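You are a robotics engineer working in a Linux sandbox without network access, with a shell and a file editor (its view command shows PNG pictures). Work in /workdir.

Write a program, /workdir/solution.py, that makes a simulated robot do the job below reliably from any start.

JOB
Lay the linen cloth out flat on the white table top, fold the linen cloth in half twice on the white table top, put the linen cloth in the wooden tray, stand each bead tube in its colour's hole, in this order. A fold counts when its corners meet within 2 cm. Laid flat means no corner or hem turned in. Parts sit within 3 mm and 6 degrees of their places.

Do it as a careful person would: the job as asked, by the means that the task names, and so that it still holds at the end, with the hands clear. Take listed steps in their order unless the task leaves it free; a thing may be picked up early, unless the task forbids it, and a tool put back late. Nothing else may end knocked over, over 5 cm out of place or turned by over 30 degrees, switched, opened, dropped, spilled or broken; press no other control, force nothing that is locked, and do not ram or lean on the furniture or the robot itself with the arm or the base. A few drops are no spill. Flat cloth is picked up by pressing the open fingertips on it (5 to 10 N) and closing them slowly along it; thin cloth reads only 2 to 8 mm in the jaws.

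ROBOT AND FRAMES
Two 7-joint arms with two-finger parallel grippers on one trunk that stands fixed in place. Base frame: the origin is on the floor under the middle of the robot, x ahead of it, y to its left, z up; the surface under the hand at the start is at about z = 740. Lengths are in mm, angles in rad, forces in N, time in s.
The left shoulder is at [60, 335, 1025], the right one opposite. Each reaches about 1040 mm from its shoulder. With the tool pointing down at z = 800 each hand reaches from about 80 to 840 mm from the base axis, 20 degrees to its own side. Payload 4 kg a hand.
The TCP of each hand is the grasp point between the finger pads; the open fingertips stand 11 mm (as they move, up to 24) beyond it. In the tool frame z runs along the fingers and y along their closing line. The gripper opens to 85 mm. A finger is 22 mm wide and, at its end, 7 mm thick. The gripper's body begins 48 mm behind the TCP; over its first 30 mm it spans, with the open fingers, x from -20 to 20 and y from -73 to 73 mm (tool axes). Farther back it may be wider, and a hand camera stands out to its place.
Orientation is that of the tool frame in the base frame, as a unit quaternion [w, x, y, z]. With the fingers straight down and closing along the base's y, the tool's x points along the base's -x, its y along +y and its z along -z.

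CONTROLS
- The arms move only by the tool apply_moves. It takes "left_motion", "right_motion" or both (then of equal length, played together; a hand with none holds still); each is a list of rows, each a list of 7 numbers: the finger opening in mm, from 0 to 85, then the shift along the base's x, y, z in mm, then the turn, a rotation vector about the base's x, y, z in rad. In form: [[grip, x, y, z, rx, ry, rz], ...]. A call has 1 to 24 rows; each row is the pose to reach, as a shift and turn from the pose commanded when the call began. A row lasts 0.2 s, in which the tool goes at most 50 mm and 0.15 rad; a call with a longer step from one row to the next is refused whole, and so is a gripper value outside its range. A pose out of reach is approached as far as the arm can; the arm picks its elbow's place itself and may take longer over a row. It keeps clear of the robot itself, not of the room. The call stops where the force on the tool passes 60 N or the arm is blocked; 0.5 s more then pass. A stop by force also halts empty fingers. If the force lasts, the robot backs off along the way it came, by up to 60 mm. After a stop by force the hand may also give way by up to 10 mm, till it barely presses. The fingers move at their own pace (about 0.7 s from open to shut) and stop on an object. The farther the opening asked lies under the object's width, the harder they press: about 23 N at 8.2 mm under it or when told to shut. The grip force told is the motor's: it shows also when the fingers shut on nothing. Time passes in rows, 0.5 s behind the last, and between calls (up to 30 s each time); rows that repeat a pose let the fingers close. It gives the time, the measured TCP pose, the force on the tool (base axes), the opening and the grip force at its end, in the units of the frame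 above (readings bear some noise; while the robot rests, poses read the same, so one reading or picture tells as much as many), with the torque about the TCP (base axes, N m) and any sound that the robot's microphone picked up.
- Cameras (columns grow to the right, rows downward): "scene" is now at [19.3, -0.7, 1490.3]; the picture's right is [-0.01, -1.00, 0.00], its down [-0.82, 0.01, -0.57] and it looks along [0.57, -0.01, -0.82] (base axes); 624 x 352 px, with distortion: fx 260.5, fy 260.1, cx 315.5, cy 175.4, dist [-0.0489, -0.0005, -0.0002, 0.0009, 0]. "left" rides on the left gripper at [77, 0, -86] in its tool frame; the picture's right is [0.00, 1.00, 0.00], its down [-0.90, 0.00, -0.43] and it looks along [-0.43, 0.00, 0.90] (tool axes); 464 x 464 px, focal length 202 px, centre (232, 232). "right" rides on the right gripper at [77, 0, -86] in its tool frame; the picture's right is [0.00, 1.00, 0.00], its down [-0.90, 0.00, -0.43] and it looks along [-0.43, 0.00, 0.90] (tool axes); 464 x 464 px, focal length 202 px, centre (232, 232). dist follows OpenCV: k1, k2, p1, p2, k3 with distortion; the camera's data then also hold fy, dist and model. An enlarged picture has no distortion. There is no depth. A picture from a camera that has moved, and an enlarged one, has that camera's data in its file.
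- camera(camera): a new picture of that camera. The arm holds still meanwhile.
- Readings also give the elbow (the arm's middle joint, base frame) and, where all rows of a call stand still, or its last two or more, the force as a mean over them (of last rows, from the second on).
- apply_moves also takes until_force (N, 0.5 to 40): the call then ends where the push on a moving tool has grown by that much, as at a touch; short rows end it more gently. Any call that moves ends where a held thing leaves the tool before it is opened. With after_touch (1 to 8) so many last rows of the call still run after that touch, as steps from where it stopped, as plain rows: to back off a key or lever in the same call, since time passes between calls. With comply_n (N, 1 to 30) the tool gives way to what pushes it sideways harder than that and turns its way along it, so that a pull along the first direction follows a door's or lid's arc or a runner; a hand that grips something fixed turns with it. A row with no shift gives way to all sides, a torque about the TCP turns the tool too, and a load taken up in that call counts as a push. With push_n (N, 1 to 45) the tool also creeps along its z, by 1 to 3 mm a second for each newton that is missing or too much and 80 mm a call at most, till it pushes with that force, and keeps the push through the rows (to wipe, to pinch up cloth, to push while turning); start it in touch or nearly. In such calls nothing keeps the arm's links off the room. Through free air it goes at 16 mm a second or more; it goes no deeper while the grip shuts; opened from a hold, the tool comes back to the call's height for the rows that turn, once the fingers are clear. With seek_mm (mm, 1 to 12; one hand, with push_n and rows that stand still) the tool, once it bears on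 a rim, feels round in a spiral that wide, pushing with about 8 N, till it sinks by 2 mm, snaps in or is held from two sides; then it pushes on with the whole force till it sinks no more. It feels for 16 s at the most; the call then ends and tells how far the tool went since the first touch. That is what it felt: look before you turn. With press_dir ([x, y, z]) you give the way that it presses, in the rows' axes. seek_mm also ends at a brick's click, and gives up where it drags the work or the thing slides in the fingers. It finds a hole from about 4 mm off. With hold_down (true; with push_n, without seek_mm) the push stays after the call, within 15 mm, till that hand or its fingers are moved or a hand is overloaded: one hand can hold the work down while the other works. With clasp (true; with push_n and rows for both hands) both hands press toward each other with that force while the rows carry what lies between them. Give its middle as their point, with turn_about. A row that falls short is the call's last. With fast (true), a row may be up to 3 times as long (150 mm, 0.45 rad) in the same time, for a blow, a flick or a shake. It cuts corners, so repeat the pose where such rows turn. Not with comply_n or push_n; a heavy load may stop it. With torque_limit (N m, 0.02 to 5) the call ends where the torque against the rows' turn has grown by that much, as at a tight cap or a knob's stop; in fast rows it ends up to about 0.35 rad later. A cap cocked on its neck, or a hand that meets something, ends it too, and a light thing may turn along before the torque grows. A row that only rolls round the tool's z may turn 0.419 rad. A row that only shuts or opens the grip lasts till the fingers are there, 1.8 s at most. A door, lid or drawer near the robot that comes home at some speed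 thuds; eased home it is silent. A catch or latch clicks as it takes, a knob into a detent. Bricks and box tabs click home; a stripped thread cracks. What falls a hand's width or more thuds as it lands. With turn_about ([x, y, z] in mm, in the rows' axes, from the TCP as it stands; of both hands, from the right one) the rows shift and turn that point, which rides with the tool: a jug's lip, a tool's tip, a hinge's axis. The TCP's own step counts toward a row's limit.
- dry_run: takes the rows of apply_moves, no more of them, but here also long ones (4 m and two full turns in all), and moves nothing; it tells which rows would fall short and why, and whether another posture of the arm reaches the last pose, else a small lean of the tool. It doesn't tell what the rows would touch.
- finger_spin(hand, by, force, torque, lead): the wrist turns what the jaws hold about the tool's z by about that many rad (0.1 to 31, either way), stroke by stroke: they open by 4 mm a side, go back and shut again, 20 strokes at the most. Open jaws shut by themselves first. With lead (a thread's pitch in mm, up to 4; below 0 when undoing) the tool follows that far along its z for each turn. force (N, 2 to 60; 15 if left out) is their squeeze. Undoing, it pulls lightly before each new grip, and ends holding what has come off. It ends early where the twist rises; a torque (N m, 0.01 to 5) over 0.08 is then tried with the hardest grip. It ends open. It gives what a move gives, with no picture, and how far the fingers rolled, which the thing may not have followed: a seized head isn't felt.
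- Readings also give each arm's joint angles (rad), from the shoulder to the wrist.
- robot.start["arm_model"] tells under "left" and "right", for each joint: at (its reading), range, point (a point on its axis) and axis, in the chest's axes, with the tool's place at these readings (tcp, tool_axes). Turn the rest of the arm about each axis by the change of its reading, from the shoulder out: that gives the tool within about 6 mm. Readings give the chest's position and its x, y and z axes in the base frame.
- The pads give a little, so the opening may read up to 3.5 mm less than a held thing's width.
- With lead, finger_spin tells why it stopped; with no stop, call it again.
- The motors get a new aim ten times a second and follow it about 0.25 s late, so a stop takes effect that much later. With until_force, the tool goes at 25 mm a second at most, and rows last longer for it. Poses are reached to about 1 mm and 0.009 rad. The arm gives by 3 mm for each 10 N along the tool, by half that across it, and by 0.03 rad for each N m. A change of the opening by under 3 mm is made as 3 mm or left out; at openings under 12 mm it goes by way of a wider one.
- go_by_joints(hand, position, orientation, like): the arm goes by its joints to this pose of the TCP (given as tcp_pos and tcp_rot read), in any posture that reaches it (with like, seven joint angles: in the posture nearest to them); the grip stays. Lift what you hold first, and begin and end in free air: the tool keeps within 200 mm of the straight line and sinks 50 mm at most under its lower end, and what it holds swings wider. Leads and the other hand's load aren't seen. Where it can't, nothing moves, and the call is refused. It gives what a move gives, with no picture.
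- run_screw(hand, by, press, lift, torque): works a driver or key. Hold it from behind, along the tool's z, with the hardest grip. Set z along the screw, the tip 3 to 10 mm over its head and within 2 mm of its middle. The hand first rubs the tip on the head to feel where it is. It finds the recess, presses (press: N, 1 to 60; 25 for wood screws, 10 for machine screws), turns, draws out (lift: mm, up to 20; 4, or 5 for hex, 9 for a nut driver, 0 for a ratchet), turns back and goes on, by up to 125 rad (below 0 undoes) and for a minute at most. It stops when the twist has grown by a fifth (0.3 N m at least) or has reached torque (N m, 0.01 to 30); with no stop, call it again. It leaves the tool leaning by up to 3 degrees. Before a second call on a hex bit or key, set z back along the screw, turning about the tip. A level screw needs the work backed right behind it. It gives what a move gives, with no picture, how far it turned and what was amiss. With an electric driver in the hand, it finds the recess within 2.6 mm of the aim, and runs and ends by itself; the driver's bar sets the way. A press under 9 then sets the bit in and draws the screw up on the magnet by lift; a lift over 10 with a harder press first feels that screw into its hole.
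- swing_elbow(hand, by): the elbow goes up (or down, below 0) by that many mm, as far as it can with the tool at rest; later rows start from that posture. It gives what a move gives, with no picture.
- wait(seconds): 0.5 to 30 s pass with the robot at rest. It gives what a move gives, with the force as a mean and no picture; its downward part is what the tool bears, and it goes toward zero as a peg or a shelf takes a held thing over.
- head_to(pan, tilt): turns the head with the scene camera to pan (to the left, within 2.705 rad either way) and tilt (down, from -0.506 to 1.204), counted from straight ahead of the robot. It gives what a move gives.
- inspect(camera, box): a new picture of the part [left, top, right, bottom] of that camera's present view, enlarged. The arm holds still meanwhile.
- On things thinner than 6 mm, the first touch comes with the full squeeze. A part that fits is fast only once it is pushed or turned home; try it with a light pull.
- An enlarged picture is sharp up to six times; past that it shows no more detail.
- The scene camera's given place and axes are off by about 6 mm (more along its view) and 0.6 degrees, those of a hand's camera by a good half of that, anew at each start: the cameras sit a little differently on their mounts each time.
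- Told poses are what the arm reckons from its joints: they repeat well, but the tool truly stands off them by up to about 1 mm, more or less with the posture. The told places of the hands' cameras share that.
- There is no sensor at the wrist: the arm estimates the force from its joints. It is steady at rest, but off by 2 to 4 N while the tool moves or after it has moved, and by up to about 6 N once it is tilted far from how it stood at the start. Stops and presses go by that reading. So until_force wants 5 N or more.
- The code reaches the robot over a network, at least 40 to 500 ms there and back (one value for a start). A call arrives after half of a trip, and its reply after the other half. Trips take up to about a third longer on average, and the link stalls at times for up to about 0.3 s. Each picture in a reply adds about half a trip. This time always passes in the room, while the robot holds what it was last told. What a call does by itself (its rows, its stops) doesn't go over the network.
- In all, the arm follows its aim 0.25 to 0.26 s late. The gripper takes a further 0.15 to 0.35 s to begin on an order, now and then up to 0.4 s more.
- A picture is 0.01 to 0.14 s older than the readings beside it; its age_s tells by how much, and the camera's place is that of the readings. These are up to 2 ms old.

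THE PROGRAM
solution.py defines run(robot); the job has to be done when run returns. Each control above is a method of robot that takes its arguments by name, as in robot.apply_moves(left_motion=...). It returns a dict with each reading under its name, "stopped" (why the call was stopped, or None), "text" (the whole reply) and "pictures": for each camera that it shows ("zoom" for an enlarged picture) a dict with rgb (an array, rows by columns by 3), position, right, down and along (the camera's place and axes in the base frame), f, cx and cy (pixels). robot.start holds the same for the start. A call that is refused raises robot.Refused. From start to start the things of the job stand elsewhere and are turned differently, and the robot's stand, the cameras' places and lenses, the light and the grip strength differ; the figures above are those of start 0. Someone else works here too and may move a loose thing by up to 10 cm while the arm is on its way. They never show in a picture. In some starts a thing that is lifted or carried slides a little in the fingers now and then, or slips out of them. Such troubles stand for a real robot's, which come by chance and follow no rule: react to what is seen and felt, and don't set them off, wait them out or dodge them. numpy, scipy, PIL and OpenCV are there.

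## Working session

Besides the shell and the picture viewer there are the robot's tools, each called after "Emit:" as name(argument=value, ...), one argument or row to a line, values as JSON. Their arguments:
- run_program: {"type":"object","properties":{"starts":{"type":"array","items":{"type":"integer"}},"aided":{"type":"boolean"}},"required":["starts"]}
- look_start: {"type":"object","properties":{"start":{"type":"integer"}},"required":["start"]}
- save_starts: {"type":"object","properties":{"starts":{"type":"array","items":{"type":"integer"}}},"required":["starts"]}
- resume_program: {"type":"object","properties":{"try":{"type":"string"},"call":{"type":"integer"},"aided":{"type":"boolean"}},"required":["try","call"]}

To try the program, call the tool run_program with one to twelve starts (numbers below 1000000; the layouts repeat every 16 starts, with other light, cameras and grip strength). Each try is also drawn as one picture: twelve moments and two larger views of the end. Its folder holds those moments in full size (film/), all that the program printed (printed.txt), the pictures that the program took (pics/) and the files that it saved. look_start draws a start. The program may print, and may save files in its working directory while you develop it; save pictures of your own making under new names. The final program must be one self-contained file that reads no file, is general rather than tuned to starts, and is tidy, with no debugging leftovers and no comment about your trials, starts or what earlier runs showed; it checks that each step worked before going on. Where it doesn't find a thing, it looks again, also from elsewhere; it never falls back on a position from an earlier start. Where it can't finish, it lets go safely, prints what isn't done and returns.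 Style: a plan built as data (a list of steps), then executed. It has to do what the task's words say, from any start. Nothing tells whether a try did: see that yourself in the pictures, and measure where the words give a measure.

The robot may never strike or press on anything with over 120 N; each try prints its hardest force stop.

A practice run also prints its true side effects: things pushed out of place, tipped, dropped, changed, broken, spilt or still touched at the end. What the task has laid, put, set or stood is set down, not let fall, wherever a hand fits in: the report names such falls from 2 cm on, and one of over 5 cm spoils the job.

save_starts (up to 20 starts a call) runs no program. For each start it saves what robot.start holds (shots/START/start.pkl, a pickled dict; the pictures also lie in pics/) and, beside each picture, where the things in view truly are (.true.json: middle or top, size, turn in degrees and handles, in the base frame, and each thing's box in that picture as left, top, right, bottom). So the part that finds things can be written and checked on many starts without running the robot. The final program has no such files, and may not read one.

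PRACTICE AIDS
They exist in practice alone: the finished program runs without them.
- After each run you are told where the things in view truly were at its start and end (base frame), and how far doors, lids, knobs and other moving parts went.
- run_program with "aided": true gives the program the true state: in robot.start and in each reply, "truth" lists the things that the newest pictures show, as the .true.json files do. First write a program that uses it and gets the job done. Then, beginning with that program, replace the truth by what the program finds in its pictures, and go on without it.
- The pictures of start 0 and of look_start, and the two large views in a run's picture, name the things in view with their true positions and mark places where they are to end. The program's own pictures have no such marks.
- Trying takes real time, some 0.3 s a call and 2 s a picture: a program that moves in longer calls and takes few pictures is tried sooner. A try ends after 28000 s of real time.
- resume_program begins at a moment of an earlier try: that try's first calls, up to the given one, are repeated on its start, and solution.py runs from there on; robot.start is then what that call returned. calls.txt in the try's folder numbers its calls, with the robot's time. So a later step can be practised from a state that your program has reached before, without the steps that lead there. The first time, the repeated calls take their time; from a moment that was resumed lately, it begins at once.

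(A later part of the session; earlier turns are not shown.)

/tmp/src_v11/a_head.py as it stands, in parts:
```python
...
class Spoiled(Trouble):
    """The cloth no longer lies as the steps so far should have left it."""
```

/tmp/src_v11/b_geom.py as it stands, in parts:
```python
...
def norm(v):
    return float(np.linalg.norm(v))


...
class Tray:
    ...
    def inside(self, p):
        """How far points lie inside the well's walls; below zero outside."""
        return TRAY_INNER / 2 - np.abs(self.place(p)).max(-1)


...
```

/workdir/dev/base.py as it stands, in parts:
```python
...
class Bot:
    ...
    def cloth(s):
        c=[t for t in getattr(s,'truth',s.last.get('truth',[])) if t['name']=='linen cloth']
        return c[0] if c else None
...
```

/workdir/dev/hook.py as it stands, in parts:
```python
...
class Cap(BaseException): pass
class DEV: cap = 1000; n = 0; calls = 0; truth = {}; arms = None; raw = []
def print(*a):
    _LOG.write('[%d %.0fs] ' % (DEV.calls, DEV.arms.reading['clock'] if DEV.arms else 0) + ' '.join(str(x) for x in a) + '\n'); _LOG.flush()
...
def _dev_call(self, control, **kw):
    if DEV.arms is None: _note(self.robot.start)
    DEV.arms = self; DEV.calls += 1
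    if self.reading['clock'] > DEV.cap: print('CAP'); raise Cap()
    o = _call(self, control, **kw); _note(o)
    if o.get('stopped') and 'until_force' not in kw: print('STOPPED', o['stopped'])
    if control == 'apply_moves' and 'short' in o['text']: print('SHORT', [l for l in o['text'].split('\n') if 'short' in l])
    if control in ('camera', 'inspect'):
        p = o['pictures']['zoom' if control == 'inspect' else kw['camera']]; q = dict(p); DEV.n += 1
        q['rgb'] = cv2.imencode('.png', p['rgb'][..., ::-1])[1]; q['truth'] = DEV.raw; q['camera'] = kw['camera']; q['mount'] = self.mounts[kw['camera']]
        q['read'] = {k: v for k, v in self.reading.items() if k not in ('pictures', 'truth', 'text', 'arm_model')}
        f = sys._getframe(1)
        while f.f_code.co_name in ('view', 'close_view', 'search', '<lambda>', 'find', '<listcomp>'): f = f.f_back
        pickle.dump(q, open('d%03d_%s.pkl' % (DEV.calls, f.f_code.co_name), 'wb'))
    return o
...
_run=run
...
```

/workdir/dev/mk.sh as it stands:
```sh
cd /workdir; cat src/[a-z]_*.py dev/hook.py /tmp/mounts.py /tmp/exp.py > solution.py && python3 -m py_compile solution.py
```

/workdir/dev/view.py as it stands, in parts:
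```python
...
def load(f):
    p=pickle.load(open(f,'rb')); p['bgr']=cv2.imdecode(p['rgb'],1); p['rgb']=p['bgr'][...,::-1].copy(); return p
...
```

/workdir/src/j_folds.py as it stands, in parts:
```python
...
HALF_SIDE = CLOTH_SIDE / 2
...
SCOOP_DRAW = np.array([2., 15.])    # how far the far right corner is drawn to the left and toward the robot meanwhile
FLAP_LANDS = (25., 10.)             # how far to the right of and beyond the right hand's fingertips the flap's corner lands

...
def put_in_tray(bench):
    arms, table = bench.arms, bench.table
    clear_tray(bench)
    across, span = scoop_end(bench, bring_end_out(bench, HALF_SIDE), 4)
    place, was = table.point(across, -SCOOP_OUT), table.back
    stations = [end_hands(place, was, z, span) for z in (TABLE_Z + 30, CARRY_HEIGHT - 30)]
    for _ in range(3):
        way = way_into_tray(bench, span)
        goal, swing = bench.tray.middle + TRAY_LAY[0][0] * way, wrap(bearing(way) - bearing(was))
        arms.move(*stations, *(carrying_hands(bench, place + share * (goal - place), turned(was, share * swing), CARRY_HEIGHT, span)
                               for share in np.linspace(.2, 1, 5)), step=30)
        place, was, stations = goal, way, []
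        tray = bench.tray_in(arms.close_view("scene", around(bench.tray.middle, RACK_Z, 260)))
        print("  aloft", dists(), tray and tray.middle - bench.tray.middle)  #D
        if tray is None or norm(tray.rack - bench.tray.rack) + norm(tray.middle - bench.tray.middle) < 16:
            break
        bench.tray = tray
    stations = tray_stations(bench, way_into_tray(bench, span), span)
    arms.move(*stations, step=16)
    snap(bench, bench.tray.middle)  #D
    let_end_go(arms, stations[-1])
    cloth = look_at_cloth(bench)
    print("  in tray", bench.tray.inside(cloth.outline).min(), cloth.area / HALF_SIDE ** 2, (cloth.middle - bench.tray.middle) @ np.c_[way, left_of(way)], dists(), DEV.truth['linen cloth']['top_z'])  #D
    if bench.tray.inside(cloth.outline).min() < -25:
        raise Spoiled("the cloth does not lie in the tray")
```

Emit:
run_program(
  starts=[0,2,5,13,11,12,1,9],
  aided=true,
)

```text
start 0: the program ran to its end; ended at 3 s after 2 calls; force stops 0; side effects: none; picture: runs/075_start0/film.png
truly, at the start (base frame, mm): linen cloth middle [776.0, 144.0, 757.0], its own corners [[784.0, 238.0, 745.0], [760.0, 166.0, 742.0], [674.0, 103.0, 766.0], [895.0, 91.0, 741.0]], 34% lying open; white table top top [704.0, -35.0, 740.0], turned -135.0 degrees; wooden tray top [579.0, -111.0, 745.0], turned 63.0 degrees; wooden tray middle [556.0, -100.0, 754.0], turned 63.0 degrees; bead tube middle [415.0, 43.0, 768.0], turned 97.0 degrees; bead tube middle [368.0, -21.0, 768.0], turned 110.0 degrees; bead tube middle [479.0, -244.0, 768.0], turned -166.0 degrees; bead tube middle [319.0, -70.0, 768.0], turned -160.0 degrees
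truly, at the end (base frame, mm): linen cloth middle [776.0, 144.0, 757.0], its own corners [[784.0, 238.0, 745.0], [760.0, 166.0, 742.0], [674.0, 103.0, 766.0], [895.0, 91.0, 741.0]], 34% lying open; white table top top [704.0, -35.0, 740.0], turned -135.0 degrees; wooden tray top [579.0, -111.0, 745.0], turned 63.0 degrees; wooden tray middle [556.0, -100.0, 754.0], turned 63.0 degrees; bead tube middle [415.0, 43.0, 768.0], turned 97.0 degrees; bead tube middle [368.0, -21.0, 768.0], turned 110.0 degrees; bead tube middle [479.0, -244.0, 768.0], turned -166.0 degrees; bead tube middle [319.0, -70.0, 768.0], turned -160.0 degrees

start 2: the program ran to its end; ended at 3 s after 2 calls; force stops 0; side effects: none; picture: runs/075_start2/film.png
truly, at the start (base frame, mm): linen cloth middle [778.0, 224.0, 760.0], its own corners [[786.0, 315.0, 766.0], [762.0, 252.0, 742.0], [696.0, 223.0, 741.0], [881.0, 178.0, 741.0]], 27% lying open; white table top top [704.0, 36.0, 740.0], turned -135.0 degrees; wooden tray top [524.0, 110.0, 745.0], turned -128.0 degrees; wooden tray middle [544.0, 94.0, 754.0], turned -128.0 degrees; bead tube middle [562.0, -163.0, 768.0], turned 13.0 degrees; bead tube middle [432.0, -120.0, 768.0], turned -120.0 degrees; bead tube middle [692.0, -201.0, 768.0], turned -168.0 degrees; bead tube middle [744.0, -130.0, 768.0], turned 69.0 degrees
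truly, at the end (base frame, mm): linen cloth middle [778.0, 224.0, 760.0], its own corners [[786.0, 315.0, 766.0], [762.0, 252.0, 742.0], [696.0, 223.0, 741.0], [881.0, 178.0, 741.0]], 27% lying open; white table top top [704.0, 36.0, 740.0], turned -135.0 degrees; wooden tray top [524.0, 110.0, 745.0], turned -128.0 degrees; wooden tray middle [544.0, 94.0, 754.0], turned -128.0 degrees; bead tube middle [562.0, -163.0, 768.0], turned 13.0 degrees; bead tube middle [432.0, -120.0, 768.0], turned -120.0 degrees; bead tube middle [692.0, -201.0, 768.0], turned -168.0 degrees; bead tube middle [744.0, -130.0, 768.0], turned 69.0 degrees

start 5: the program ran to its end; ended at 3 s after 2 calls; force stops 0; side effects: none; picture: runs/075_start5/film.png
truly, at the start (base frame, mm): linen cloth middle [796.0, 151.0, 758.0], its own corners [[816.0, 271.0, 760.0], [774.0, 167.0, 742.0], [711.0, 125.0, 741.0], [886.0, 130.0, 741.0]], 26% lying open; white table top top [704.0, -35.0, 740.0], turned -135.0 degrees; wooden tray top [706.0, -141.0, 745.0], turned 50.0 degrees; wooden tray middle [687.0, -125.0, 754.0], turned 50.0 degrees; bead tube middle [440.0, 8.0, 768.0], turned 75.0 degrees; bead tube middle [355.0, -72.0, 768.0], turned 60.0 degrees; bead tube middle [391.0, 32.0, 768.0], turned 27.0 degrees; bead tube middle [482.0, -46.0, 768.0], turned -118.0 degrees
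truly, at the end (base frame, mm): linen cloth middle [796.0, 151.0, 758.0], its own corners [[816.0, 271.0, 760.0], [774.0, 167.0, 742.0], [711.0, 125.0, 741.0], [886.0, 130.0, 741.0]], 26% lying open; white table top top [704.0, -35.0, 740.0], turned -135.0 degrees; wooden tray top [706.0, -141.0, 745.0], turned 50.0 degrees; wooden tray middle [687.0, -125.0, 754.0], turned 50.0 degrees; bead tube middle [440.0, 8.0, 768.0], turned 75.0 degrees; bead tube middle [355.0, -72.0, 768.0], turned 60.0 degrees; bead tube middle [391.0, 32.0, 768.0], turned 27.0 degrees; bead tube middle [482.0, -46.0, 768.0], turned -118.0 degrees

start 13: the program ran to its end; ended at 3 s after 2 calls; force stops 0; side effects: none; picture: runs/075_start13/film.png
truly, at the start (base frame, mm): linen cloth middle [705.0, 270.0, 759.0], its own corners [[651.0, 339.0, 750.0], [668.0, 269.0, 743.0], [636.0, 232.0, 741.0], [800.0, 291.0, 741.0]], 24% lying open; white table top top [704.0, 36.0, 740.0], turned -135.0 degrees; wooden tray top [435.0, 55.0, 745.0], turned -52.0 degrees; wooden tray middle [455.0, 70.0, 754.0], turned -52.0 degrees; bead tube middle [355.0, -55.0, 768.0], turned 62.0 degrees; bead tube middle [680.0, 91.0, 768.0], turned 96.0 degrees; bead tube middle [544.0, -165.0, 768.0], turned -112.0 degrees; bead tube middle [597.0, -134.0, 768.0], turned -138.0 degrees
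truly, at the end (base frame, mm): linen cloth middle [705.0, 270.0, 759.0], its own corners [[651.0, 339.0, 750.0], [668.0, 269.0, 743.0], [636.0, 232.0, 741.0], [800.0, 291.0, 741.0]], 24% lying open; white table top top [704.0, 36.0, 740.0], turned -135.0 degrees; wooden tray top [435.0, 55.0, 745.0], turned -52.0 degrees; wooden tray middle [455.0, 70.0, 754.0], turned -52.0 degrees; bead tube middle [355.0, -55.0, 768.0], turned 62.0 degrees; bead tube middle [680.0, 91.0, 768.0], turned 96.0 degrees; bead tube middle [544.0, -165.0, 768.0], turned -112.0 degrees; bead tube middle [597.0, -134.0, 768.0], turned -138.0 degrees

start 11: the program ran to its end; ended at 86 s after 26 calls; force stops 0; side effects: none; picture: runs/075_start11/film.png
truly, at the start (base frame, mm): linen cloth middle [579.0, 160.0, 759.0], its own corners [[495.0, 197.0, 754.0], [546.0, 131.0, 740.0], [540.0, 94.0, 741.0], [649.0, 191.0, 742.0]], 24% lying open; white table top top [673.0, -27.0, 740.0], turned -90.0 degrees; wooden tray top [741.0, -134.0, 745.0], turned 104.0 degrees; wooden tray middle [716.0, -140.0, 754.0], turned 104.0 degrees; bead tube middle [426.0, -204.0, 768.0], turned 117.0 degrees; bead tube middle [444.0, -262.0, 768.0], turned -89.0 degrees; bead tube middle [662.0, -316.0, 768.0], turned 33.0 degrees; bead tube middle [529.0, -280.0, 768.0], turned 64.0 degrees
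truly, at the end (base frame, mm): linen cloth middle [579.0, 160.0, 759.0], its own corners [[495.0, 197.0, 754.0], [546.0, 131.0, 740.0], [540.0, 94.0, 741.0], [649.0, 191.0, 742.0]], 24% lying open; white table top top [673.0, -27.0, 740.0], turned -90.0 degrees; wooden tray top [741.0, -134.0, 745.0], turned 104.0 degrees; wooden tray middle [716.0, -140.0, 754.0], turned 104.0 degrees; bead tube middle [426.0, -204.0, 768.0], turned 117.0 degrees; bead tube middle [444.0, -262.0, 768.0], turned -89.0 degrees; bead tube middle [662.0, -316.0, 768.0], turned 33.0 degrees; bead tube middle [529.0, -280.0, 768.0], turned 64.0 degrees

start 12: the program ran to its end; ended at 3 s after 2 calls; force stops 0; side effects: none; picture: runs/075_start12/film.png
truly, at the start (base frame, mm): linen cloth middle [606.0, 96.0, 757.0], its own corners [[546.0, 201.0, 741.0], [580.0, 91.0, 741.0], [572.0, 19.0, 741.0], [670.0, 156.0, 741.0]], 28% lying open; white table top top [673.0, -77.0, 740.0], turned -90.0 degrees; wooden tray top [502.0, -189.0, 745.0], turned -87.0 degrees; wooden tray middle [527.0, -188.0, 754.0], turned -87.0 degrees; bead tube middle [482.0, -351.0, 768.0], turned -8.0 degrees; bead tube middle [419.0, -380.0, 768.0], turned 35.0 degrees; bead tube middle [584.0, -345.0, 768.0], turned -92.0 degrees; bead tube middle [655.0, -383.0, 768.0], turned -34.0 degrees; cone holder middle [513.0, 368.0, 774.0], turned -90.0 degrees; tension disc middle [577.0, 368.0, 762.0], turned -90.0 degrees; violet cord cone middle [693.0, 368.0, 813.0], turned -90.0 degrees; tension weight middle [629.0, 368.0, 759.0], turned -90.0 degrees
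truly, at the end (base frame, mm): linen cloth middle [606.0, 96.0, 757.0], its own corners [[546.0, 201.0, 741.0], [580.0, 91.0, 741.0], [572.0, 19.0, 741.0], [670.0, 156.0, 741.0]], 28% lying open; white table top top [673.0, -77.0, 740.0], turned -90.0 degrees; wooden tray top [502.0, -189.0, 745.0], turned -87.0 degrees; wooden tray middle [527.0, -188.0, 754.0], turned -87.0 degrees; bead tube middle [482.0, -351.0, 768.0], turned -8.0 degrees; bead tube middle [419.0, -380.0, 768.0], turned 35.0 degrees; bead tube middle [584.0, -345.0, 768.0], turned -92.0 degrees; bead tube middle [655.0, -383.0, 768.0], turned -34.0 degrees; cone holder middle [513.0, 368.0, 774.0], turned -90.0 degrees; tension disc middle [577.0, 368.0, 762.0], turned -90.0 degrees; violet cord cone middle [693.0, 368.0, 813.0], turned -90.0 degrees; tension weight middle [629.0, 368.0, 759.0], turned -90.0 degrees; tension disc middle [511.0, 448.0, 762.0], turned -90.0 degrees; spooler parts board middle [605.0, 408.0, 757.0], turned -90.0 degrees; guide mast middle [695.0, 448.0, 835.0], turned -90.0 degrees; guide arm middle [604.0, 448.0, 765.0], turned -90.0 degrees

start 1: the program ran to its end; ended at 3 s after 2 calls; force stops 0; side effects: none; picture: runs/075_start1/film.png
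truly, at the start (base frame, mm): linen cloth middle [546.0, 195.0, 757.0], its own corners [[469.0, 286.0, 776.0], [521.0, 196.0, 741.0], [511.0, 145.0, 741.0], [631.0, 279.0, 741.0]], 31% lying open; white table top top [672.0, 23.0, 740.0], turned -90.0 degrees; wooden tray top [472.0, -67.0, 745.0], turned -164.0 degrees; wooden tray middle [479.0, -91.0, 754.0], turned -164.0 degrees; bead tube middle [706.0, -60.0, 768.0], turned 85.0 degrees; bead tube middle [492.0, -275.0, 768.0], turned 18.0 degrees; bead tube middle [686.0, -180.0, 768.0], turned 179.0 degrees; bead tube middle [652.0, 47.0, 768.0], turned -178.0 degrees; cone holder middle [513.0, 468.0, 774.0], turned -90.0 degrees; tension disc middle [577.0, 468.0, 762.0], turned -90.0 degrees; violet cord cone middle [693.0, 468.0, 813.0], turned -90.0 degrees; tension weight middle [629.0, 468.0, 759.0], turned -90.0 degrees; spooler parts board middle [605.0, 508.0, 757.0], turned -90.0 degrees; tension disc middle [511.0, 548.0, 762.0], turned -90.0 degrees; guide mast middle [695.0, 548.0, 835.0], turned -90.0 degrees; guide arm middle [604.0, 548.0, 765.0], turned -90.0 degrees
truly, at the end (base frame, mm): linen cloth middle [546.0, 195.0, 757.0], its own corners [[469.0, 286.0, 776.0], [521.0, 196.0, 741.0], [511.0, 145.0, 741.0], [631.0, 279.0, 741.0]], 31% lying open; white table top top [672.0, 23.0, 740.0], turned -90.0 degrees; wooden tray top [472.0, -67.0, 745.0], turned -164.0 degrees; wooden tray middle [479.0, -91.0, 754.0], turned -164.0 degrees; bead tube middle [706.0, -60.0, 768.0], turned 85.0 degrees; bead tube middle [492.0, -275.0, 768.0], turned 18.0 degrees; bead tube middle [686.0, -180.0, 768.0], turned 179.0 degrees; bead tube middle [652.0, 47.0, 768.0], turned -178.0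 degrees; cone holder middle [513.0, 468.0, 774.0], turned -90.0 degrees; tension disc middle [577.0, 468.0, 762.0], turned -90.0 degrees; violet cord cone middle [693.0, 468.0, 813.0], turned -90.0 degrees; tension weight middle [629.0, 468.0, 759.0], turned -90.0 degrees; spooler parts board middle [605.0, 508.0, 757.0], turned -90.0 degrees; tension disc middle [511.0, 548.0, 762.0], turned -90.0 degrees; guide mast middle [695.0, 548.0, 835.0], turned -90.0 degrees; guide arm middle [604.0, 548.0, 765.0], turned -90.0 degrees

start 9: the program ran to its end; ended at 4 s after 2 calls; force stops 0; side effects: none; picture: runs/075_start9/film.png
truly, at the start (base frame, mm): linen cloth middle [646.0, 210.0, 759.0], its own corners [[570.0, 267.0, 770.0], [619.0, 205.0, 743.0], [597.0, 145.0, 741.0], [725.0, 242.0, 741.0]], 24% lying open; white table top top [772.0, 23.0, 740.0], turned -90.0 degrees; wooden tray top [619.0, -59.0, 745.0], turned -88.0 degrees; wooden tray middle [644.0, -59.0, 754.0], turned -88.0 degrees; bead tube middle [613.0, -240.0, 768.0], turned -176.0 degrees; bead tube middle [538.0, -281.0, 768.0], turned 158.0 degrees; bead tube middle [722.0, -238.0, 768.0], turned 44.0 degrees; bead tube middle [526.0, -231.0, 768.0], turned -52.0 degrees; cone holder middle [613.0, 468.0, 774.0], turned -90.0 degrees; tension disc middle [677.0, 468.0, 762.0], turned -90.0 degrees
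truly, at the end (base frame, mm): linen cloth middle [646.0, 210.0, 759.0], its own corners [[570.0, 267.0, 770.0], [619.0, 205.0, 743.0], [597.0, 145.0, 741.0], [725.0, 242.0, 741.0]], 24% lying open; white table top top [772.0, 23.0, 740.0], turned -90.0 degrees; wooden tray top [619.0, -59.0, 745.0], turned -88.0 degrees; wooden tray middle [644.0, -59.0, 754.0], turned -88.0 degrees; bead tube middle [613.0, -240.0, 768.0], turned -176.0 degrees; bead tube middle [538.0, -281.0, 768.0], turned 158.0 degrees; bead tube middle [722.0, -238.0, 768.0], turned 44.0 degrees; bead tube middle [526.0, -231.0, 768.0], turned -52.0 degrees; cone holder middle [613.0, 468.0, 774.0], turned -90.0 degrees; tension disc middle [677.0, 468.0, 762.0], turned -90.0 degrees; tension weight middle [729.0, 468.0, 759.0], turned -90.0 degrees; tension disc middle [611.0, 548.0, 762.0], turned -90.0 degrees; violet cord cone middle [793.0, 468.0, 813.0], turned -90.0 degrees; spooler parts board middle [705.0, 508.0, 757.0], turned -90.0 degrees; guide arm middle [704.0, 548.0, 765.0], turned -90.0 degrees
```

```bash
cd /workdir; cat runs/075_start0/log.txt runs/075_start12/log.txt| cut -c1-200; cut -c1-200 runs/075_start11/log.txt; cat runs/075_start0/calls.txt
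```

```text
[1 0s] mount key 2.3706539182258783
[2 3s] SHORT ['right hand out of reach, approached as far as the arm can: row 9 (row 9: joint 6, 7 at its end (1 is at the shoulder); short by 4.0 mm and 0.052 rad)']
[2 3s] Traceback (most recent call last):
  File "solution.py", line 2140, in run
    try: (globals().get('exp') or _run)(robot)
         ~~~~~~~~~~~~~~~~~~~~~~~~~~~~~~^^^^^^^
  File "solution.py", line 2155, in exp
    arms.park()
    ~~~~~~~~~^^
  File "solution.py", line 788, in park
    self.travel(*away)
    ~~~~~~~~~~~^^^^^^^
  File "solution.py", line 782, in travel
    self.move(*self.way_to(poses, height), opening=opening)
    ~~~~~~~~~^^^^^^^^^^^^^^^^^^^^^^^^^^^^^^^^^^^^^^^^^^^^^^
  File "solution.py", line 2153, in move
    r=mv(*a,**k); J('  moved'); return r
  File "solution.py", line 762, in move
    raise Shortfall(f"the {pose.hand} hand fell short of its aim")
<run_path>.Shortfall: the left hand fell short of its aim

[1 0s] mount key 11.239661916623641
[2 3s] SHORT ['right hand out of reach, approached as far as the arm can: row 9 (row 9: joint 6, 7 at its end (1 is at the shoulder); short by 7.0 mm and 0.122 rad)']
[2 3s] Traceback (most recent call last):
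  File "solution.py", line 2140, in run
    try: (globals().get('exp') or _run)(robot)
         ~~~~~~~~~~~~~~~~~~~~~~~~~~~~~~^^^^^^^
  File "solution.py", line 2155, in exp
    arms.park()
    ~~~~~~~~~^^
  File "solution.py", line 788, in park
    self.travel(*away)
    ~~~~~~~~~~~^^^^^^^
  File "solution.py", line 782, in travel
    self.move(*self.way_to(poses, height), opening=opening)
    ~~~~~~~~~^^^^^^^^^^^^^^^^^^^^^^^^^^^^^^^^^^^^^^^^^^^^^^
  File "solution.py", line 2153, in move
    r=mv(*a,**k); J('  moved'); return r
  File "solution.py", line 762, in move
    raise Shortfall(f"the {pose.hand} hand fell short of its aim")
<run_path>.Shortfall: the left hand fell short of its aim

[1 0s] mount key 5.205766033928216
[3 7s]   moved ('l', [-0.1, 0.3, 0.3, 1.5, -0.1, 1.3, 0.4]) ('r', [-0.1, 0.3, 0.3, 1.5, -0.1, 1.3, 0.4])
[4 10s]   moved ('l', [0.4, 0.1, -0.0, 2.0, 0.0, 1.0, 0.0]) ('r', [-0.1, 0.3, 0.3, 1.5, -0.1, 1.3, 0.4])
[6 19s]   moved ('l', [-0.1, 0.3, 0.1, 2.5, -1.0, 0.5, 1.1]) ('r', [-0.0, 1.0, -0.9, 2.3, -0.0, -0.4, 2.7])
[7 23s]   moved ('l', [-0.1, 0.3, 0.1, 2.5, -1.0, 0.5, 1.1]) ('r', [0.4, 0.9, -0.6, 2.2, -0.1, -0.5, 2.6])
[9 29s]   moved ('l', [-0.2, 0.8, -0.2, 2.5, -1.8, 0.5, 1.9]) ('r', [0.3, 1.0, -0.6, 2.3, -0.0, -0.6, 2.6])
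[11 31s]    [0.0, 0.0] [[120, 139, 14], [186, 190, 0], [223, 184, 1], [126, 293, 2]]
[11 31s] SCOOPED 2
[13 39s]   moved ('l', [-0.0, 0.8, 0.2, 1.8, -1.2, 1.0, -2.0]) ('r', [0.3, 0.9, -0.2, 1.6, -1.2, 0.4, 0.7])
[14 40s] DONE 2
[15 45s]   moved ('l', [-0.0, 0.7, 0.3, 1.8, -1.1, 1.0, -2.1]) ('r', [-0.0, 0.4, 0.4, 1.5, -0.2, 1.3, 0.5])
[17 54s]   moved ('l', [0.3, 0.1, -0.2, 2.0, 0.0, 1.0, -0.0]) ('r', [-0.0, 0.4, 0.4, 1.5, -0.2, 1.3, 0.5])
[18 60s]   moved ('l', [-0.2, 0.3, -0.0, 2.5, -1.0, 0.5, 1.1]) ('r', [0.8, 0.7, 0.2, 2.3, -2.2, 0.9, 1.4])
[19 65s]   moved ('l', [-0.2, 0.3, -0.0, 2.5, -1.0, 0.5, 1.1]) ('r', [1.0, 0.8, 0.2, 2.2, -2.5, 0.7, 1.5])
[21 71s]   moved ('l', [-0.3, 0.8, -0.3, 2.5, -1.8, 0.4, 1.9]) ('r', [1.0, 0.9, 0.2, 2.3, -2.5, 0.8, 1.6])
[23 74s]    [0.0, 0.0] [[120, 139, 14], [186, 190, 0], [223, 184, 1], [126, 293, 2]]
[23 74s] SCOOPED 4
[25 82s]   moved ('l', [0.3, 1.0, 0.1, 0.8, -0.7, 0.9, -0.3]) ('r', [-0.1, 1.1, 0.1, 0.6, -0.9, 1.4, 0.5])
[26 86s]   moved ('l', [0.3, 1.0, -0.2, 1.3, -0.8, 0.3, 0.1]) ('r', [-0.1, 1.2, 0.1, 0.9, -0.9, 1.3, 0.7])
[26 86s] DONE 4
1 0.1 s camera
2 3.1 s apply_moves
```

```bash
cd /workdir; grep -n "def find_the_table" -A16 src/g_bench.py src/k_tubes.py | cut -c1-160; sed -i 's/^    arms.park()$/    arms.reset("right"); arms.reset("left")/' /tmp/exp.py; sh dev/mk.sh
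```

```text
src/g_bench.py:94:def find_the_table(bench):
src/g_bench.py-95-    arms = bench.arms
src/g_bench.py-96-    for hand in HANDS:
src/g_bench.py-97-        arms.reset(hand)
src/g_bench.py-98-    for head in (None, (0., .85), (.35, .95), (-.35, .95)):
src/g_bench.py-99-        if head:
src/g_bench.py-100-            arms.call("head_to", pan=head[0], tilt=head[1])
src/g_bench.py-101-        bench.table = find_table(arms.view("scene"))
src/g_bench.py-102-        if bench.table:
src/g_bench.py-103-            return
src/g_bench.py-104-    raise Trouble("the white table top was not found")
src/g_bench.py-105-
src/g_bench.py-106-
src/g_bench.py-107-def sight_rings(bench, camera):
src/g_bench.py-108-    """The rays to the rings of the rack, in the camera's own axes, each with its view and its ring's rank."""
src/g_bench.py-109-    view = bench.arms.close_view(camera, around(bench.tray.rack, RACK_Z, 125))
src/g_bench.py-110-    rings = find_rings(view, bench.tray.rack, 135)
```

Emit:
run_program(
  starts=[0,2,5,13],
  aided=true,
)

```text
start 0: the program ran to its end; ended at 90 s after 26 calls; force stops 0; side effects: none; picture: runs/076_start0/film.png
truly, at the start (base frame, mm): linen cloth middle [776.0, 144.0, 757.0], its own corners [[784.0, 238.0, 745.0], [760.0, 166.0, 742.0], [674.0, 103.0, 766.0], [895.0, 91.0, 741.0]], 34% lying open; white table top top [704.0, -35.0, 740.0], turned -135.0 degrees; wooden tray top [579.0, -111.0, 745.0], turned 63.0 degrees; wooden tray middle [556.0, -100.0, 754.0], turned 63.0 degrees; bead tube middle [415.0, 43.0, 768.0], turned 97.0 degrees; bead tube middle [368.0, -21.0, 768.0], turned 110.0 degrees; bead tube middle [479.0, -244.0, 768.0], turned -166.0 degrees; bead tube middle [319.0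, -70.0, 768.0], turned -160.0 degrees
truly, at the end (base frame, mm): linen cloth middle [778.0, 143.0, 756.0], its own corners [[782.0, 233.0, 750.0], [761.0, 166.0, 742.0], [673.0, 102.0, 766.0], [896.0, 91.0, 741.0]], 35% lying open; white table top top [704.0, -35.0, 740.0], turned -135.0 degrees; wooden tray top [579.0, -111.0, 745.0], turned 63.0 degrees; wooden tray middle [556.0, -100.0, 754.0], turned 63.0 degrees; bead tube middle [415.0, 43.0, 768.0], turned 97.0 degrees; bead tube middle [368.0, -21.0, 768.0], turned 110.0 degrees; bead tube middle [479.0, -244.0, 768.0], turned -166.0 degrees; bead tube middle [319.0, -70.0, 768.0], turned -160.0 degrees

start 2: the program ran to its end; ended at 85 s after 26 calls; force stops 0; side effects: none; picture: runs/076_start2/film.png
truly, at the start (base frame, mm): linen cloth middle [778.0, 224.0, 760.0], its own corners [[786.0, 315.0, 766.0], [762.0, 252.0, 742.0], [696.0, 223.0, 741.0], [881.0, 178.0, 741.0]], 27% lying open; white table top top [704.0, 36.0, 740.0], turned -135.0 degrees; wooden tray top [524.0, 110.0, 745.0], turned -128.0 degrees; wooden tray middle [544.0, 94.0, 754.0], turned -128.0 degrees; bead tube middle [562.0, -163.0, 768.0], turned 13.0 degrees; bead tube middle [432.0, -120.0, 768.0], turned -120.0 degrees; bead tube middle [692.0, -201.0, 768.0], turned -168.0 degrees; bead tube middle [744.0, -130.0, 768.0], turned 69.0 degrees
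truly, at the end (base frame, mm): linen cloth middle [780.0, 222.0, 760.0], its own corners [[802.0, 309.0, 771.0], [762.0, 252.0, 742.0], [698.0, 224.0, 741.0], [881.0, 178.0, 741.0]], 28% lying open; white table top top [704.0, 36.0, 740.0], turned -135.0 degrees; wooden tray top [524.0, 110.0, 745.0], turned -128.0 degrees; wooden tray middle [544.0, 94.0, 754.0], turned -128.0 degrees; bead tube middle [562.0, -163.0, 768.0], turned 13.0 degrees; bead tube middle [432.0, -120.0, 768.0], turned -120.0 degrees; bead tube middle [692.0, -201.0, 768.0], turned -168.0 degrees; bead tube middle [744.0, -130.0, 768.0], turned 69.0 degrees
truly, parts that move: door turns from 0 (shut) to 100 (open) degrees: 0 at the start, 0 to 0 on the way, 0 at the end

start 5: the program ran to its end; ended at 83 s after 26 calls; force stops 0; side effects: none; picture: runs/076_start5/film.png
truly, at the start (base frame, mm): linen cloth middle [796.0, 151.0, 758.0], its own corners [[816.0, 271.0, 760.0], [774.0, 167.0, 742.0], [711.0, 125.0, 741.0], [886.0, 130.0, 741.0]], 26% lying open; white table top top [704.0, -35.0, 740.0], turned -135.0 degrees; wooden tray top [706.0, -141.0, 745.0], turned 50.0 degrees; wooden tray middle [687.0, -125.0, 754.0], turned 50.0 degrees; bead tube middle [440.0, 8.0, 768.0], turned 75.0 degrees; bead tube middle [355.0, -72.0, 768.0], turned 60.0 degrees; bead tube middle [391.0, 32.0, 768.0], turned 27.0 degrees; bead tube middle [482.0, -46.0, 768.0], turned -118.0 degrees
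truly, at the end (base frame, mm): linen cloth middle [797.0, 151.0, 757.0], its own corners [[829.0, 270.0, 741.0], [773.0, 167.0, 742.0], [711.0, 126.0, 741.0], [887.0, 129.0, 741.0]], 28% lying open; white table top top [704.0, -35.0, 740.0], turned -135.0 degrees; wooden tray top [706.0, -141.0, 745.0], turned 50.0 degrees; wooden tray middle [687.0, -125.0, 754.0], turned 50.0 degrees; bead tube middle [440.0, 8.0, 768.0], turned 75.0 degrees; bead tube middle [355.0, -72.0, 768.0], turned 60.0 degrees; bead tube middle [391.0, 32.0, 768.0], turned 27.0 degrees; bead tube middle [482.0, -46.0, 768.0], turned -118.0 degrees

start 13: the program ran to its end; ended at 89 s after 26 calls; force stops 0; side effects: none; picture: runs/076_start13/film.png
truly, at the start (base frame, mm): linen cloth middle [705.0, 270.0, 759.0], its own corners [[651.0, 339.0, 750.0], [668.0, 269.0, 743.0], [636.0, 232.0, 741.0], [800.0, 291.0, 741.0]], 24% lying open; white table top top [704.0, 36.0, 740.0], turned -135.0 degrees; wooden tray top [435.0, 55.0, 745.0], turned -52.0 degrees; wooden tray middle [455.0, 70.0, 754.0], turned -52.0 degrees; bead tube middle [355.0, -55.0, 768.0], turned 62.0 degrees; bead tube middle [680.0, 91.0, 768.0], turned 96.0 degrees; bead tube middle [544.0, -165.0, 768.0], turned -112.0 degrees; bead tube middle [597.0, -134.0, 768.0], turned -138.0 degrees
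truly, at the end (base frame, mm): linen cloth middle [706.0, 269.0, 758.0], its own corners [[651.0, 339.0, 751.0], [668.0, 269.0, 743.0], [638.0, 234.0, 741.0], [802.0, 291.0, 741.0]], 24% lying open; white table top top [704.0, 36.0, 740.0], turned -135.0 degrees; wooden tray top [435.0, 55.0, 745.0], turned -52.0 degrees; wooden tray middle [455.0, 70.0, 754.0], turned -52.0 degrees; bead tube middle [355.0, -55.0, 768.0], turned 62.0 degrees; bead tube middle [680.0, 91.0, 768.0], turned 96.0 degrees; bead tube middle [544.0, -165.0, 768.0], turned -112.0 degrees; bead tube middle [597.0, -134.0, 768.0], turned -138.0 degrees
truly, parts that move: door turns from 0 (shut) to 100 (open) degrees: 0 at the start, 0 to 0 on the way, 0 at the end
```

```bash
cd /workdir; for s in 0 2 5 13; do echo == $s; cut -c1-170 runs/076_start$s/log.txt | grep -v '^\[[0-9]* [0-9]*s\]    \['; done
```

```text
== 0
[1 0s] mount key 2.3706539182258783
[4 17s]   moved ('l', [0.1, 0.5, -0.1, 1.4, 0.0, 1.1, -0.0]) ('r', [-0.3, 0.3, -0.0, 1.5, -0.0, 1.3, 0.3])
[6 25s]   moved ('l', [-0.5, 1.2, -0.3, 0.8, -0.2, 1.5, 1.1]) ('r', [1.4, 1.0, 0.6, 1.5, 1.0, -0.1, 0.1])
[7 30s]   moved ('l', [-0.5, 1.2, -0.3, 0.8, -0.2, 1.5, 1.1]) ('r', [1.0, 1.2, -0.1, 1.0, 1.0, 0.4, 0.6])
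[9 35s]   moved ('l', [-0.4, 1.3, -0.3, 0.8, -0.2, 1.6, 1.1]) ('r', [1.1, 1.1, 0.1, 1.2, 1.1, 0.3, 0.3])
[11 38s] SCOOPED 2
[13 45s]   moved ('l', [-0.1, 1.3, -0.0, 0.6, -0.7, 1.3, -2.0]) ('r', [0.7, 1.0, 0.1, 1.3, -0.1, 0.1, -1.3])
[14 47s] DONE 2
[15 52s]   moved ('l', [-0.1, 1.2, -0.0, 0.5, -0.7, 1.4, -2.1]) ('r', [-0.3, 0.3, 0.0, 1.5, -0.0, 1.3, 0.3])
[17 59s]   moved ('l', [0.0, 0.5, -0.2, 1.4, 0.1, 1.1, -0.1]) ('r', [-0.3, 0.3, 0.0, 1.5, -0.0, 1.3, 0.3])
[18 66s]   moved ('l', [-0.5, 1.2, -0.4, 0.8, -0.1, 1.5, 1.1]) ('r', [1.2, 1.0, 0.4, 1.4, 0.0, -0.0, -2.0])
[19 70s]   moved ('l', [-0.5, 1.2, -0.4, 0.8, -0.1, 1.5, 1.1]) ('r', [1.2, 1.2, 0.4, 1.0, 0.1, 0.4, -2.0])
[21 76s]   moved ('l', [-0.4, 1.3, -0.4, 0.8, -0.1, 1.6, 1.0]) ('r', [1.2, 1.2, 0.4, 1.2, 0.0, 0.2, -2.0])
[23 79s] SCOOPED 4
[25 87s]   moved ('l', [0.2, 1.1, -0.5, 0.7, -0.3, 1.3, 0.1]) ('r', [-0.7, 0.7, -1.0, 1.9, 0.3, 0.3, -0.8])
[26 90s]   moved ('l', [0.0, 1.1, -0.5, 1.3, -0.3, 0.8, 0.4]) ('r', [-0.3, 0.8, -0.6, 2.2, 0.3, -0.3, -0.8])
[26 90s] DONE 4
== 2
[1 0s] mount key 2.258317958127199
[4 17s]   moved ('l', [-0.0, 0.5, -0.1, 1.4, 0.0, 1.1, -0.0]) ('r', [-0.3, 0.3, 0.0, 1.5, -0.0, 1.3, 0.3])
[6 24s]   moved ('l', [-0.6, 1.2, -0.3, 0.7, -0.2, 1.5, 1.2]) ('r', [1.2, 1.1, 0.2, 1.2, 1.1, 0.2, 0.2])
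[7 28s]   moved ('l', [-0.6, 1.2, -0.3, 0.7, -0.2, 1.5, 1.2]) ('r', [1.0, 1.3, -0.3, 0.6, 0.9, 0.7, 0.8])
[9 35s]   moved ('l', [-0.5, 1.3, -0.3, 0.8, -0.2, 1.5, 1.2]) ('r', [1.0, 1.3, -0.1, 0.9, 1.0, 0.5, 0.5])
[11 37s] SCOOPED 2
[13 45s]   moved ('l', [-0.2, 1.3, -0.0, 0.5, -0.7, 1.4, -2.0]) ('r', [0.8, 1.1, 0.2, 1.1, 0.0, 0.2, -1.6])
[14 46s] DONE 2
[15 51s]   moved ('l', [-0.2, 1.3, -0.0, 0.5, -0.7, 1.4, -2.0]) ('r', [-0.4, 0.3, -0.1, 1.5, 0.0, 1.3, 0.3])
[17 57s]   moved ('l', [-0.1, 0.5, -0.2, 1.4, 0.1, 1.1, -0.1]) ('r', [-0.4, 0.3, -0.1, 1.5, 0.0, 1.3, 0.3])
[19 65s]   moved ('l', [-0.6, 1.2, -0.5, 0.7, -0.0, 1.5, 1.2]) ('r', [1.2, 1.1, 0.4, 1.2, 0.2, 0.2, -2.2])
[20 69s]   moved ('l', [-0.6, 1.2, -0.5, 0.7, -0.0, 1.5, 1.2]) ('r', [1.1, 1.4, 0.2, 0.5, 0.3, 0.6, -2.1])
[22 74s]   moved ('l', [-0.6, 1.3, -0.4, 0.8, -0.1, 1.5, 1.1]) ('r', [1.2, 1.3, 0.3, 0.8, 0.3, 0.5, -2.2])
[24 77s] SCOOPED 4
[25 82s]   moved ('l', [-0.2, 1.0, -0.5, 1.0, -0.3, 1.5, 0.5]) ('r', [0.6, 0.4, -0.0, 2.0, 0.4, 0.0, -1.7])
[26 85s]   moved ('l', [-0.3, 1.1, -0.5, 1.4, -0.2, 1.1, 0.8]) ('r', [1.1, 0.8, 0.3, 2.1, 0.1, -0.4, -1.7])
[26 85s] DONE 4
== 5
[1 0s] mount key 0.8831760866328208
[4 17s]   moved ('l', [0.1, 0.5, -0.1, 1.4, 0.1, 1.1, -0.0]) ('r', [-0.3, 0.3, -0.0, 1.5, 0.0, 1.3, 0.3])
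[6 24s]   moved ('l', [-0.5, 1.2, -0.3, 0.8, -0.2, 1.5, 1.1]) ('r', [1.3, 1.0, 0.6, 1.5, 1.0, -0.1, 0.1])
[7 28s]   moved ('l', [-0.5, 1.2, -0.3, 0.8, -0.2, 1.5, 1.1]) ('r', [1.0, 1.2, -0.1, 1.1, 1.0, 0.4, 0.5])
[9 33s]   moved ('l', [-0.4, 1.3, -0.3, 0.8, -0.2, 1.6, 1.0]) ('r', [1.1, 1.1, 0.1, 1.3, 1.1, 0.3, 0.3])
[11 35s] SCOOPED 2
[13 43s]   moved ('l', [-0.1, 1.3, -0.0, 0.6, -0.7, 1.3, -2.0]) ('r', [0.7, 1.0, 0.1, 1.3, -0.2, 0.1, -1.3])
[14 44s] DONE 2
[15 48s]   moved ('l', [-0.1, 1.2, -0.0, 0.5, -0.7, 1.4, -2.1]) ('r', [-0.3, 0.3, 0.1, 1.5, -0.0, 1.3, 0.3])
[17 55s]   moved ('l', [0.0, 0.5, -0.2, 1.4, 0.1, 1.1, -0.1]) ('r', [-0.3, 0.3, 0.1, 1.5, -0.0, 1.3, 0.3])
[18 61s]   moved ('l', [-0.5, 1.2, -0.4, 0.8, -0.1, 1.5, 1.1]) ('r', [1.2, 1.0, 0.4, 1.4, 0.0, -0.0, -1.9])
[19 65s]   moved ('l', [-0.5, 1.2, -0.4, 0.8, -0.1, 1.5, 1.1]) ('r', [1.2, 1.2, 0.4, 1.0, 0.0, 0.4, -1.9])
[21 70s]   moved ('l', [-0.4, 1.3, -0.4, 0.8, -0.1, 1.6, 1.0]) ('r', [1.2, 1.2, 0.4, 1.2, 0.0, 0.2, -2.0])
[23 72s] SCOOPED 4
[25 80s]   moved ('l', [0.2, 1.3, -0.6, 0.5, -0.4, 1.0, 0.6]) ('r', [-0.5, 0.7, -0.7, 1.6, 0.2, 0.3, -0.8])
[26 83s]   moved ('l', [0.2, 1.4, -0.5, 0.6, -0.3, 1.1, 0.6]) ('r', [-0.2, 0.9, -0.5, 1.9, 0.1, -0.2, -0.8])
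[26 83s] DONE 4
== 13
[1 0s] mount key 1.4491376746189688
[4 17s]   moved ('l', [-0.0, 0.5, -0.1, 1.4, 0.0, 1.1, -0.0]) ('r', [-0.3, 0.3, 0.0, 1.5, -0.0, 1.3, 0.3])
[6 25s]   moved ('l', [-0.6, 1.2, -0.3, 0.8, -0.2, 1.5, 1.2]) ('r', [1.1, 1.0, 0.2, 1.2, 1.1, 0.2, 0.3])
[7 29s]   moved ('l', [-0.6, 1.2, -0.3, 0.8, -0.2, 1.5, 1.2]) ('r', [1.0, 1.3, -0.2, 0.6, 0.9, 0.7, 0.8])
[9 35s]   moved ('l', [-0.5, 1.2, -0.3, 0.8, -0.2, 1.5, 1.2]) ('r', [1.0, 1.2, -0.1, 0.9, 1.0, 0.5, 0.5])
[11 37s] SCOOPED 2
[13 45s]   moved ('l', [-0.2, 1.3, 0.0, 0.5, -0.7, 1.4, -2.0]) ('r', [0.8, 1.1, 0.2, 1.1, -0.0, 0.2, -1.5])
[14 47s] DONE 2
[15 52s]   moved ('l', [-0.2, 1.2, 0.0, 0.5, -0.7, 1.4, -2.0]) ('r', [-0.4, 0.3, -0.1, 1.5, 0.0, 1.3, 0.3])
[17 59s]   moved ('l', [-0.1, 0.5, -0.2, 1.4, 0.1, 1.1, -0.1]) ('r', [-0.4, 0.3, -0.1, 1.5, 0.0, 1.3, 0.3])
[19 67s]   moved ('l', [-0.6, 1.2, -0.4, 0.7, -0.1, 1.5, 1.2]) ('r', [1.2, 1.1, 0.4, 1.1, 0.2, 0.2, -2.2])
[20 71s]   moved ('l', [-0.6, 1.2, -0.4, 0.7, -0.1, 1.5, 1.2]) ('r', [1.1, 1.4, 0.3, 0.5, 0.2, 0.7, -2.1])
[22 77s]   moved ('l', [-0.5, 1.3, -0.4, 0.8, -0.1, 1.5, 1.1]) ('r', [1.2, 1.3, 0.3, 0.8, 0.2, 0.5, -2.2])
[24 79s] SCOOPED 4
[25 86s]   moved ('l', [-0.1, 0.9, -0.6, 1.2, -0.3, 1.4, 0.6]) ('r', [1.7, 0.3, 1.0, 2.3, 0.4, -0.0, -2.1])
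[26 89s]   moved ('l', [-0.2, 1.0, -0.6, 1.6, -0.2, 1.0, 0.9]) ('r', [1.6, 0.8, 0.7, 2.3, -0.2, -0.4, -2.0])
[26 89s] DONE 4
```

```bash
cd /workdir; cat > /tmp/t52.py <<'E'
import sys,glob,pickle,re,numpy as np
np.set_printoptions(precision=0,suppress=True,linewidth=200)
def C(f):
    p=pickle.load(open(f,'rb')); c=[t for t in p['truth'] if t['name']=='linen cloth']
    return (np.array(c[0]['own_corners']) if c else None),p['read']
for run in sys.argv[1:]:
  for d in sorted(glob.glob(f'runs/{run}_start*')):
    L=open(d+'/log.txt').read().split('\n')
    for i,l in enumerate(L):
        if ' in tray ' in l and 'Could' not in l:
            n=int(l[1:].split()[0]); fs=sorted(glob.glob(d+'/d*.pkl')); num=lambda f:int(f.split('/d')[-1][:3])
            snaps=[f for f in fs if 'snap' in f and num(f)<=n]; looks=[f for f in fs if 'look_at_cloth' in f and num(f)<=n]
            def frame(f):
                r=C(f)[1]; a=np.subtract(r['right_tcp_pos'],r['left_tcp_pos'])[:2]; a/=np.linalg.norm(a); return np.array([a,[-a[1],a[0]]])
            Ft=frame(snaps[-1]); Fs=frame(snaps[-2]); Ff=frame(snaps[-4])
            end=C(looks[-1])[0]; sc=[f for f in looks if num(f)<num(snaps[-2])]; after=C([f for f in looks if num(f)>num(snaps[-3])][0])[0]
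            held=C(snaps[-4])[0]; top=np.argsort(held[:,2])[2:]; bot=np.argsort(held[:,2])[:2]
            q=np.array([[0,-1],[1,0]]) # fold frame -> carry frame: back -> right
            A=(after[:,:2]@Ff.T); A=np.c_[A[:,1],-A[:,0]]; E=end[:,:2]@Ft.T
            o=[*bot,*top]; m=lambda X:max(np.linalg.norm(a-b) for a in X for b in X)
            print(d[5:].replace('_start',' '),'table',(A[o]-A[bot].mean(0)).round().astype(int).tolist(),'%d/%d'%(m(after[:,:2]),m(after)),' tray',(E[o]-E[bot].mean(0)).round().astype(int).tolist(),'%d/%d'%(m(end[:,:2]),m(end)),'z',(end[o,2]-745).tolist(),' '.join('%.2f'%float(x) for x in l.split('in tray')[1].split()[:2]))
E
python3 /tmp/t52.py 068 073 074; grep -h -B1 -A8 "ACT shake" runs/0[5-7]*/log.txt | grep -E "STATE|shake" | cut -c1-60 | head -40
```

```text
068 49 table [[9, -6], [-9, 6], [9, -5], [5, -5]] 21/27  tray [[-4, -2], [4, 2], [-5, -2], [-5, -7]] 13/16 z [1.0, 15.0, 5.0, 7.0] 2.11 1.03
068 54 table [[-3, -3], [3, 3], [0, -4], [3, -4]] 9/9  tray [[-3, 6], [3, -6], [5, -6], [6, -6]] 15/15 z [6.0, 9.0, 7.0, 8.0] -0.48 0.91
068 58 table [[-2, 7], [2, -7], [2, -5], [12, 10]] 19/22  tray [[-1, 3], [1, -3], [-12, 12], [9, 10]] 21/26 z [17.0, 5.0, 1.0, 17.0] -3.55 0.96
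068 59 table [[2, 3], [-2, -3], [6, 14], [9, 15]] 21/22  tray [[3, 4], [-3, -4], [4, 4], [10, 11]] 20/22 z [1.0, 1.0, 6.0, 12.0] 8.00 0.97
068 62 table [[-1, 0], [1, 0], [-4, -1], [-5, -8]] 10/11  tray [[-2, 0], [2, 0], [-1, -4], [-1, -8]] 9/9 z [1.0, 3.0, 6.0, 5.0] 0.18 1.01
073 65 table [[0, 3], [0, -3], [-5, 11], [2, -5]] 18/18  tray [[0, 3], [0, -3], [-12, -8], [4, -8]] 16/16 z [4.0, 6.0, 5.0, 7.0] 3.91 0.96
073 70 table [[3, -1], [-3, 1], [9, 8], [-3, 0]] 14/17  tray [[5, -1], [-5, 1], [1, -5], [4, -3]] 11/11 z [1.0, 0.0, 6.0, 4.0] 7.07 0.98
073 72 table [[-1, -4], [1, 4], [6, 5], [-5, -4]] 14/14  tray [[3, -2], [-3, 2], [4, -4], [6, 0]] 8/19 z [1.0, 2.0, 19.0, 3.0] -3.94 0.94
073 73 table [[-3, -7], [3, 7], [-9, -14], [3, 3]] 23/24  tray [[-50, 39], [50, -39], [-95, 31], [54, -32]] 161/161 z [8.0, 9.0, 1.0, 11.0] -51.19 1.24
073 73 table [[2, 1], [-2, -1], [4, 9], [2, 5]] 11/21  tray [[1, 3], [-1, -3], [13, 5], [19, 8]] 22/22 z [1.0, 2.0, 9.0, 4.0] -3.95 1.04
074 83 table [[1, 2], [-1, -2], [11, 4], [12, 2]] 13/13  tray [[-1, 5], [1, -5], [9, -7], [17, 1]] 18/19 z [1.0, 1.0, 6.0, 3.0] -3.89 0.98
074 84 table [[-2, 0], [2, 0], [2, 10], [-5, 2]] 10/14  tray [[-15, 25], [15, -25], [19, -18], [14, -24]] 59/59 z [0.0, 3.0, 7.0, 7.0] -7.03 0.95
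074 86 table [[0, 0], [0, 0], [5, 12], [8, 13]] 16/16  tray [[-3, 2], [3, -2], [3, 3], [6, 8]] 11/11 z [1.0, 3.0, 5.0, 3.0] -1.58 1.02
074 92 table [[1, 2], [-1, -2], [20, 5], [21, 3]] 22/22  tray [[-34, 31], [34, -31], [75, -54], [78, -53]] 140/140 z [0.0, 2.0, 2.0, 1.0] -10.70 1.08
074 94 table [[-1, 0], [1, 0], [-4, 10], [8, -3]] 18/20  tray [[-1, 1], [1, -1], [-8, 1], [8, -5]] 17/18 z [1.0, 1.0, 15.0, 9.0] 8.34 0.98
074 95 table [[1, 0], [-1, 0], [10, 14], [10, 11]] 17/17  tray [[-1, 3], [1, -3], [99, -39], [101, -35]] 109/109 z [5.0, 1.0, 15.0, 11.0] -47.41 1.21
[376 941s] STATE area 0.44 open 0.46  [[166, 420, 28], [124,
[376 941s]   ACT shake left [224.7 193.5]
[388 976s] STATE area 0.23 open 0.22  [[176, 350, 9], [87, 3
[405 1017s] STATE area 0.5 open 0.51  [[24, 193, 1], [143, 1
[406 988s] STATE area 0.61 open 0.63  [[42, 332, 8], [284, 2
[406 988s]   ACT shake left [148.3 158.3]
[421 1030s] STATE area 0.28 open 0.28  [[162, 213, 12], [203
[438 1072s] STATE area 0.42 open 0.42  [[61, 218, 10], [43, 
```

```bash
cd /workdir; python3 - <<'E'
p='src/j_folds.py'; s=open(p).read()
def rep(a,b):
    global s
    assert s.count(a)==1,a
    s=s.replace(a,b)
rep('FLAP_LANDS = (25., 10.)','FLAP_LANDS = (22., 15.)')
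rep('''    if bench.tray.inside(cloth.outline).min() < -25:
        raise Spoiled("the cloth does not lie in the tray")''','''    if bench.tray.inside(cloth.outline).min() < -10 or not .86 < cloth.area / HALF_SIDE ** 2 < 1.07:
        raise Spoiled("the cloth does not lie trim in the tray")''')
open(p,'w').write(s)
p='dev/hook.py'; s=open(p).read()
rep("if self.reading['clock'] > DEV.cap:","if DEV.raw and self.reading['clock'] > DEV.cap:")
rep("truth = {}; arms","truth = {'linen cloth': {'own_corners': [[0.,0,0]]*4, 'lies_open': 0, 'top_z': 0}}; arms")
open(p,'w').write(s)
E
cat > /tmp/exp.py <<'E'
def exp(robot):
    DEV.cap=515; _run(robot)
E
sh dev/mk.sh; grep -n "#D" src/[b-gk]_*.py | cut -c1-200
```

```text
src/f_arms.py:198:            print("dry", text[:230]) if "fall short" in text else None  #D
src/f_arms.py:219:                print("POSTURE", pose.hand, self.reading[pose.hand + "_joint angles"])  #D
src/k_tubes.py:37:    print("cap", colour, cap and (cap[0] - p, round(cap[1], 2)))  #D
src/k_tubes.py:152:        print("ring", None if ring is None else ring - hole)  #D
src/k_tubes.py:166:    print("sits", cap is not None and cap - hole)  #D
src/k_tubes.py:185:    print("down", arms.pose(TUBE_HAND).tip - seated.tip)  #D
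src/k_tubes.py:188:        print("seek", arms.pose(TUBE_HAND).tip - seated.tip)  #D
```

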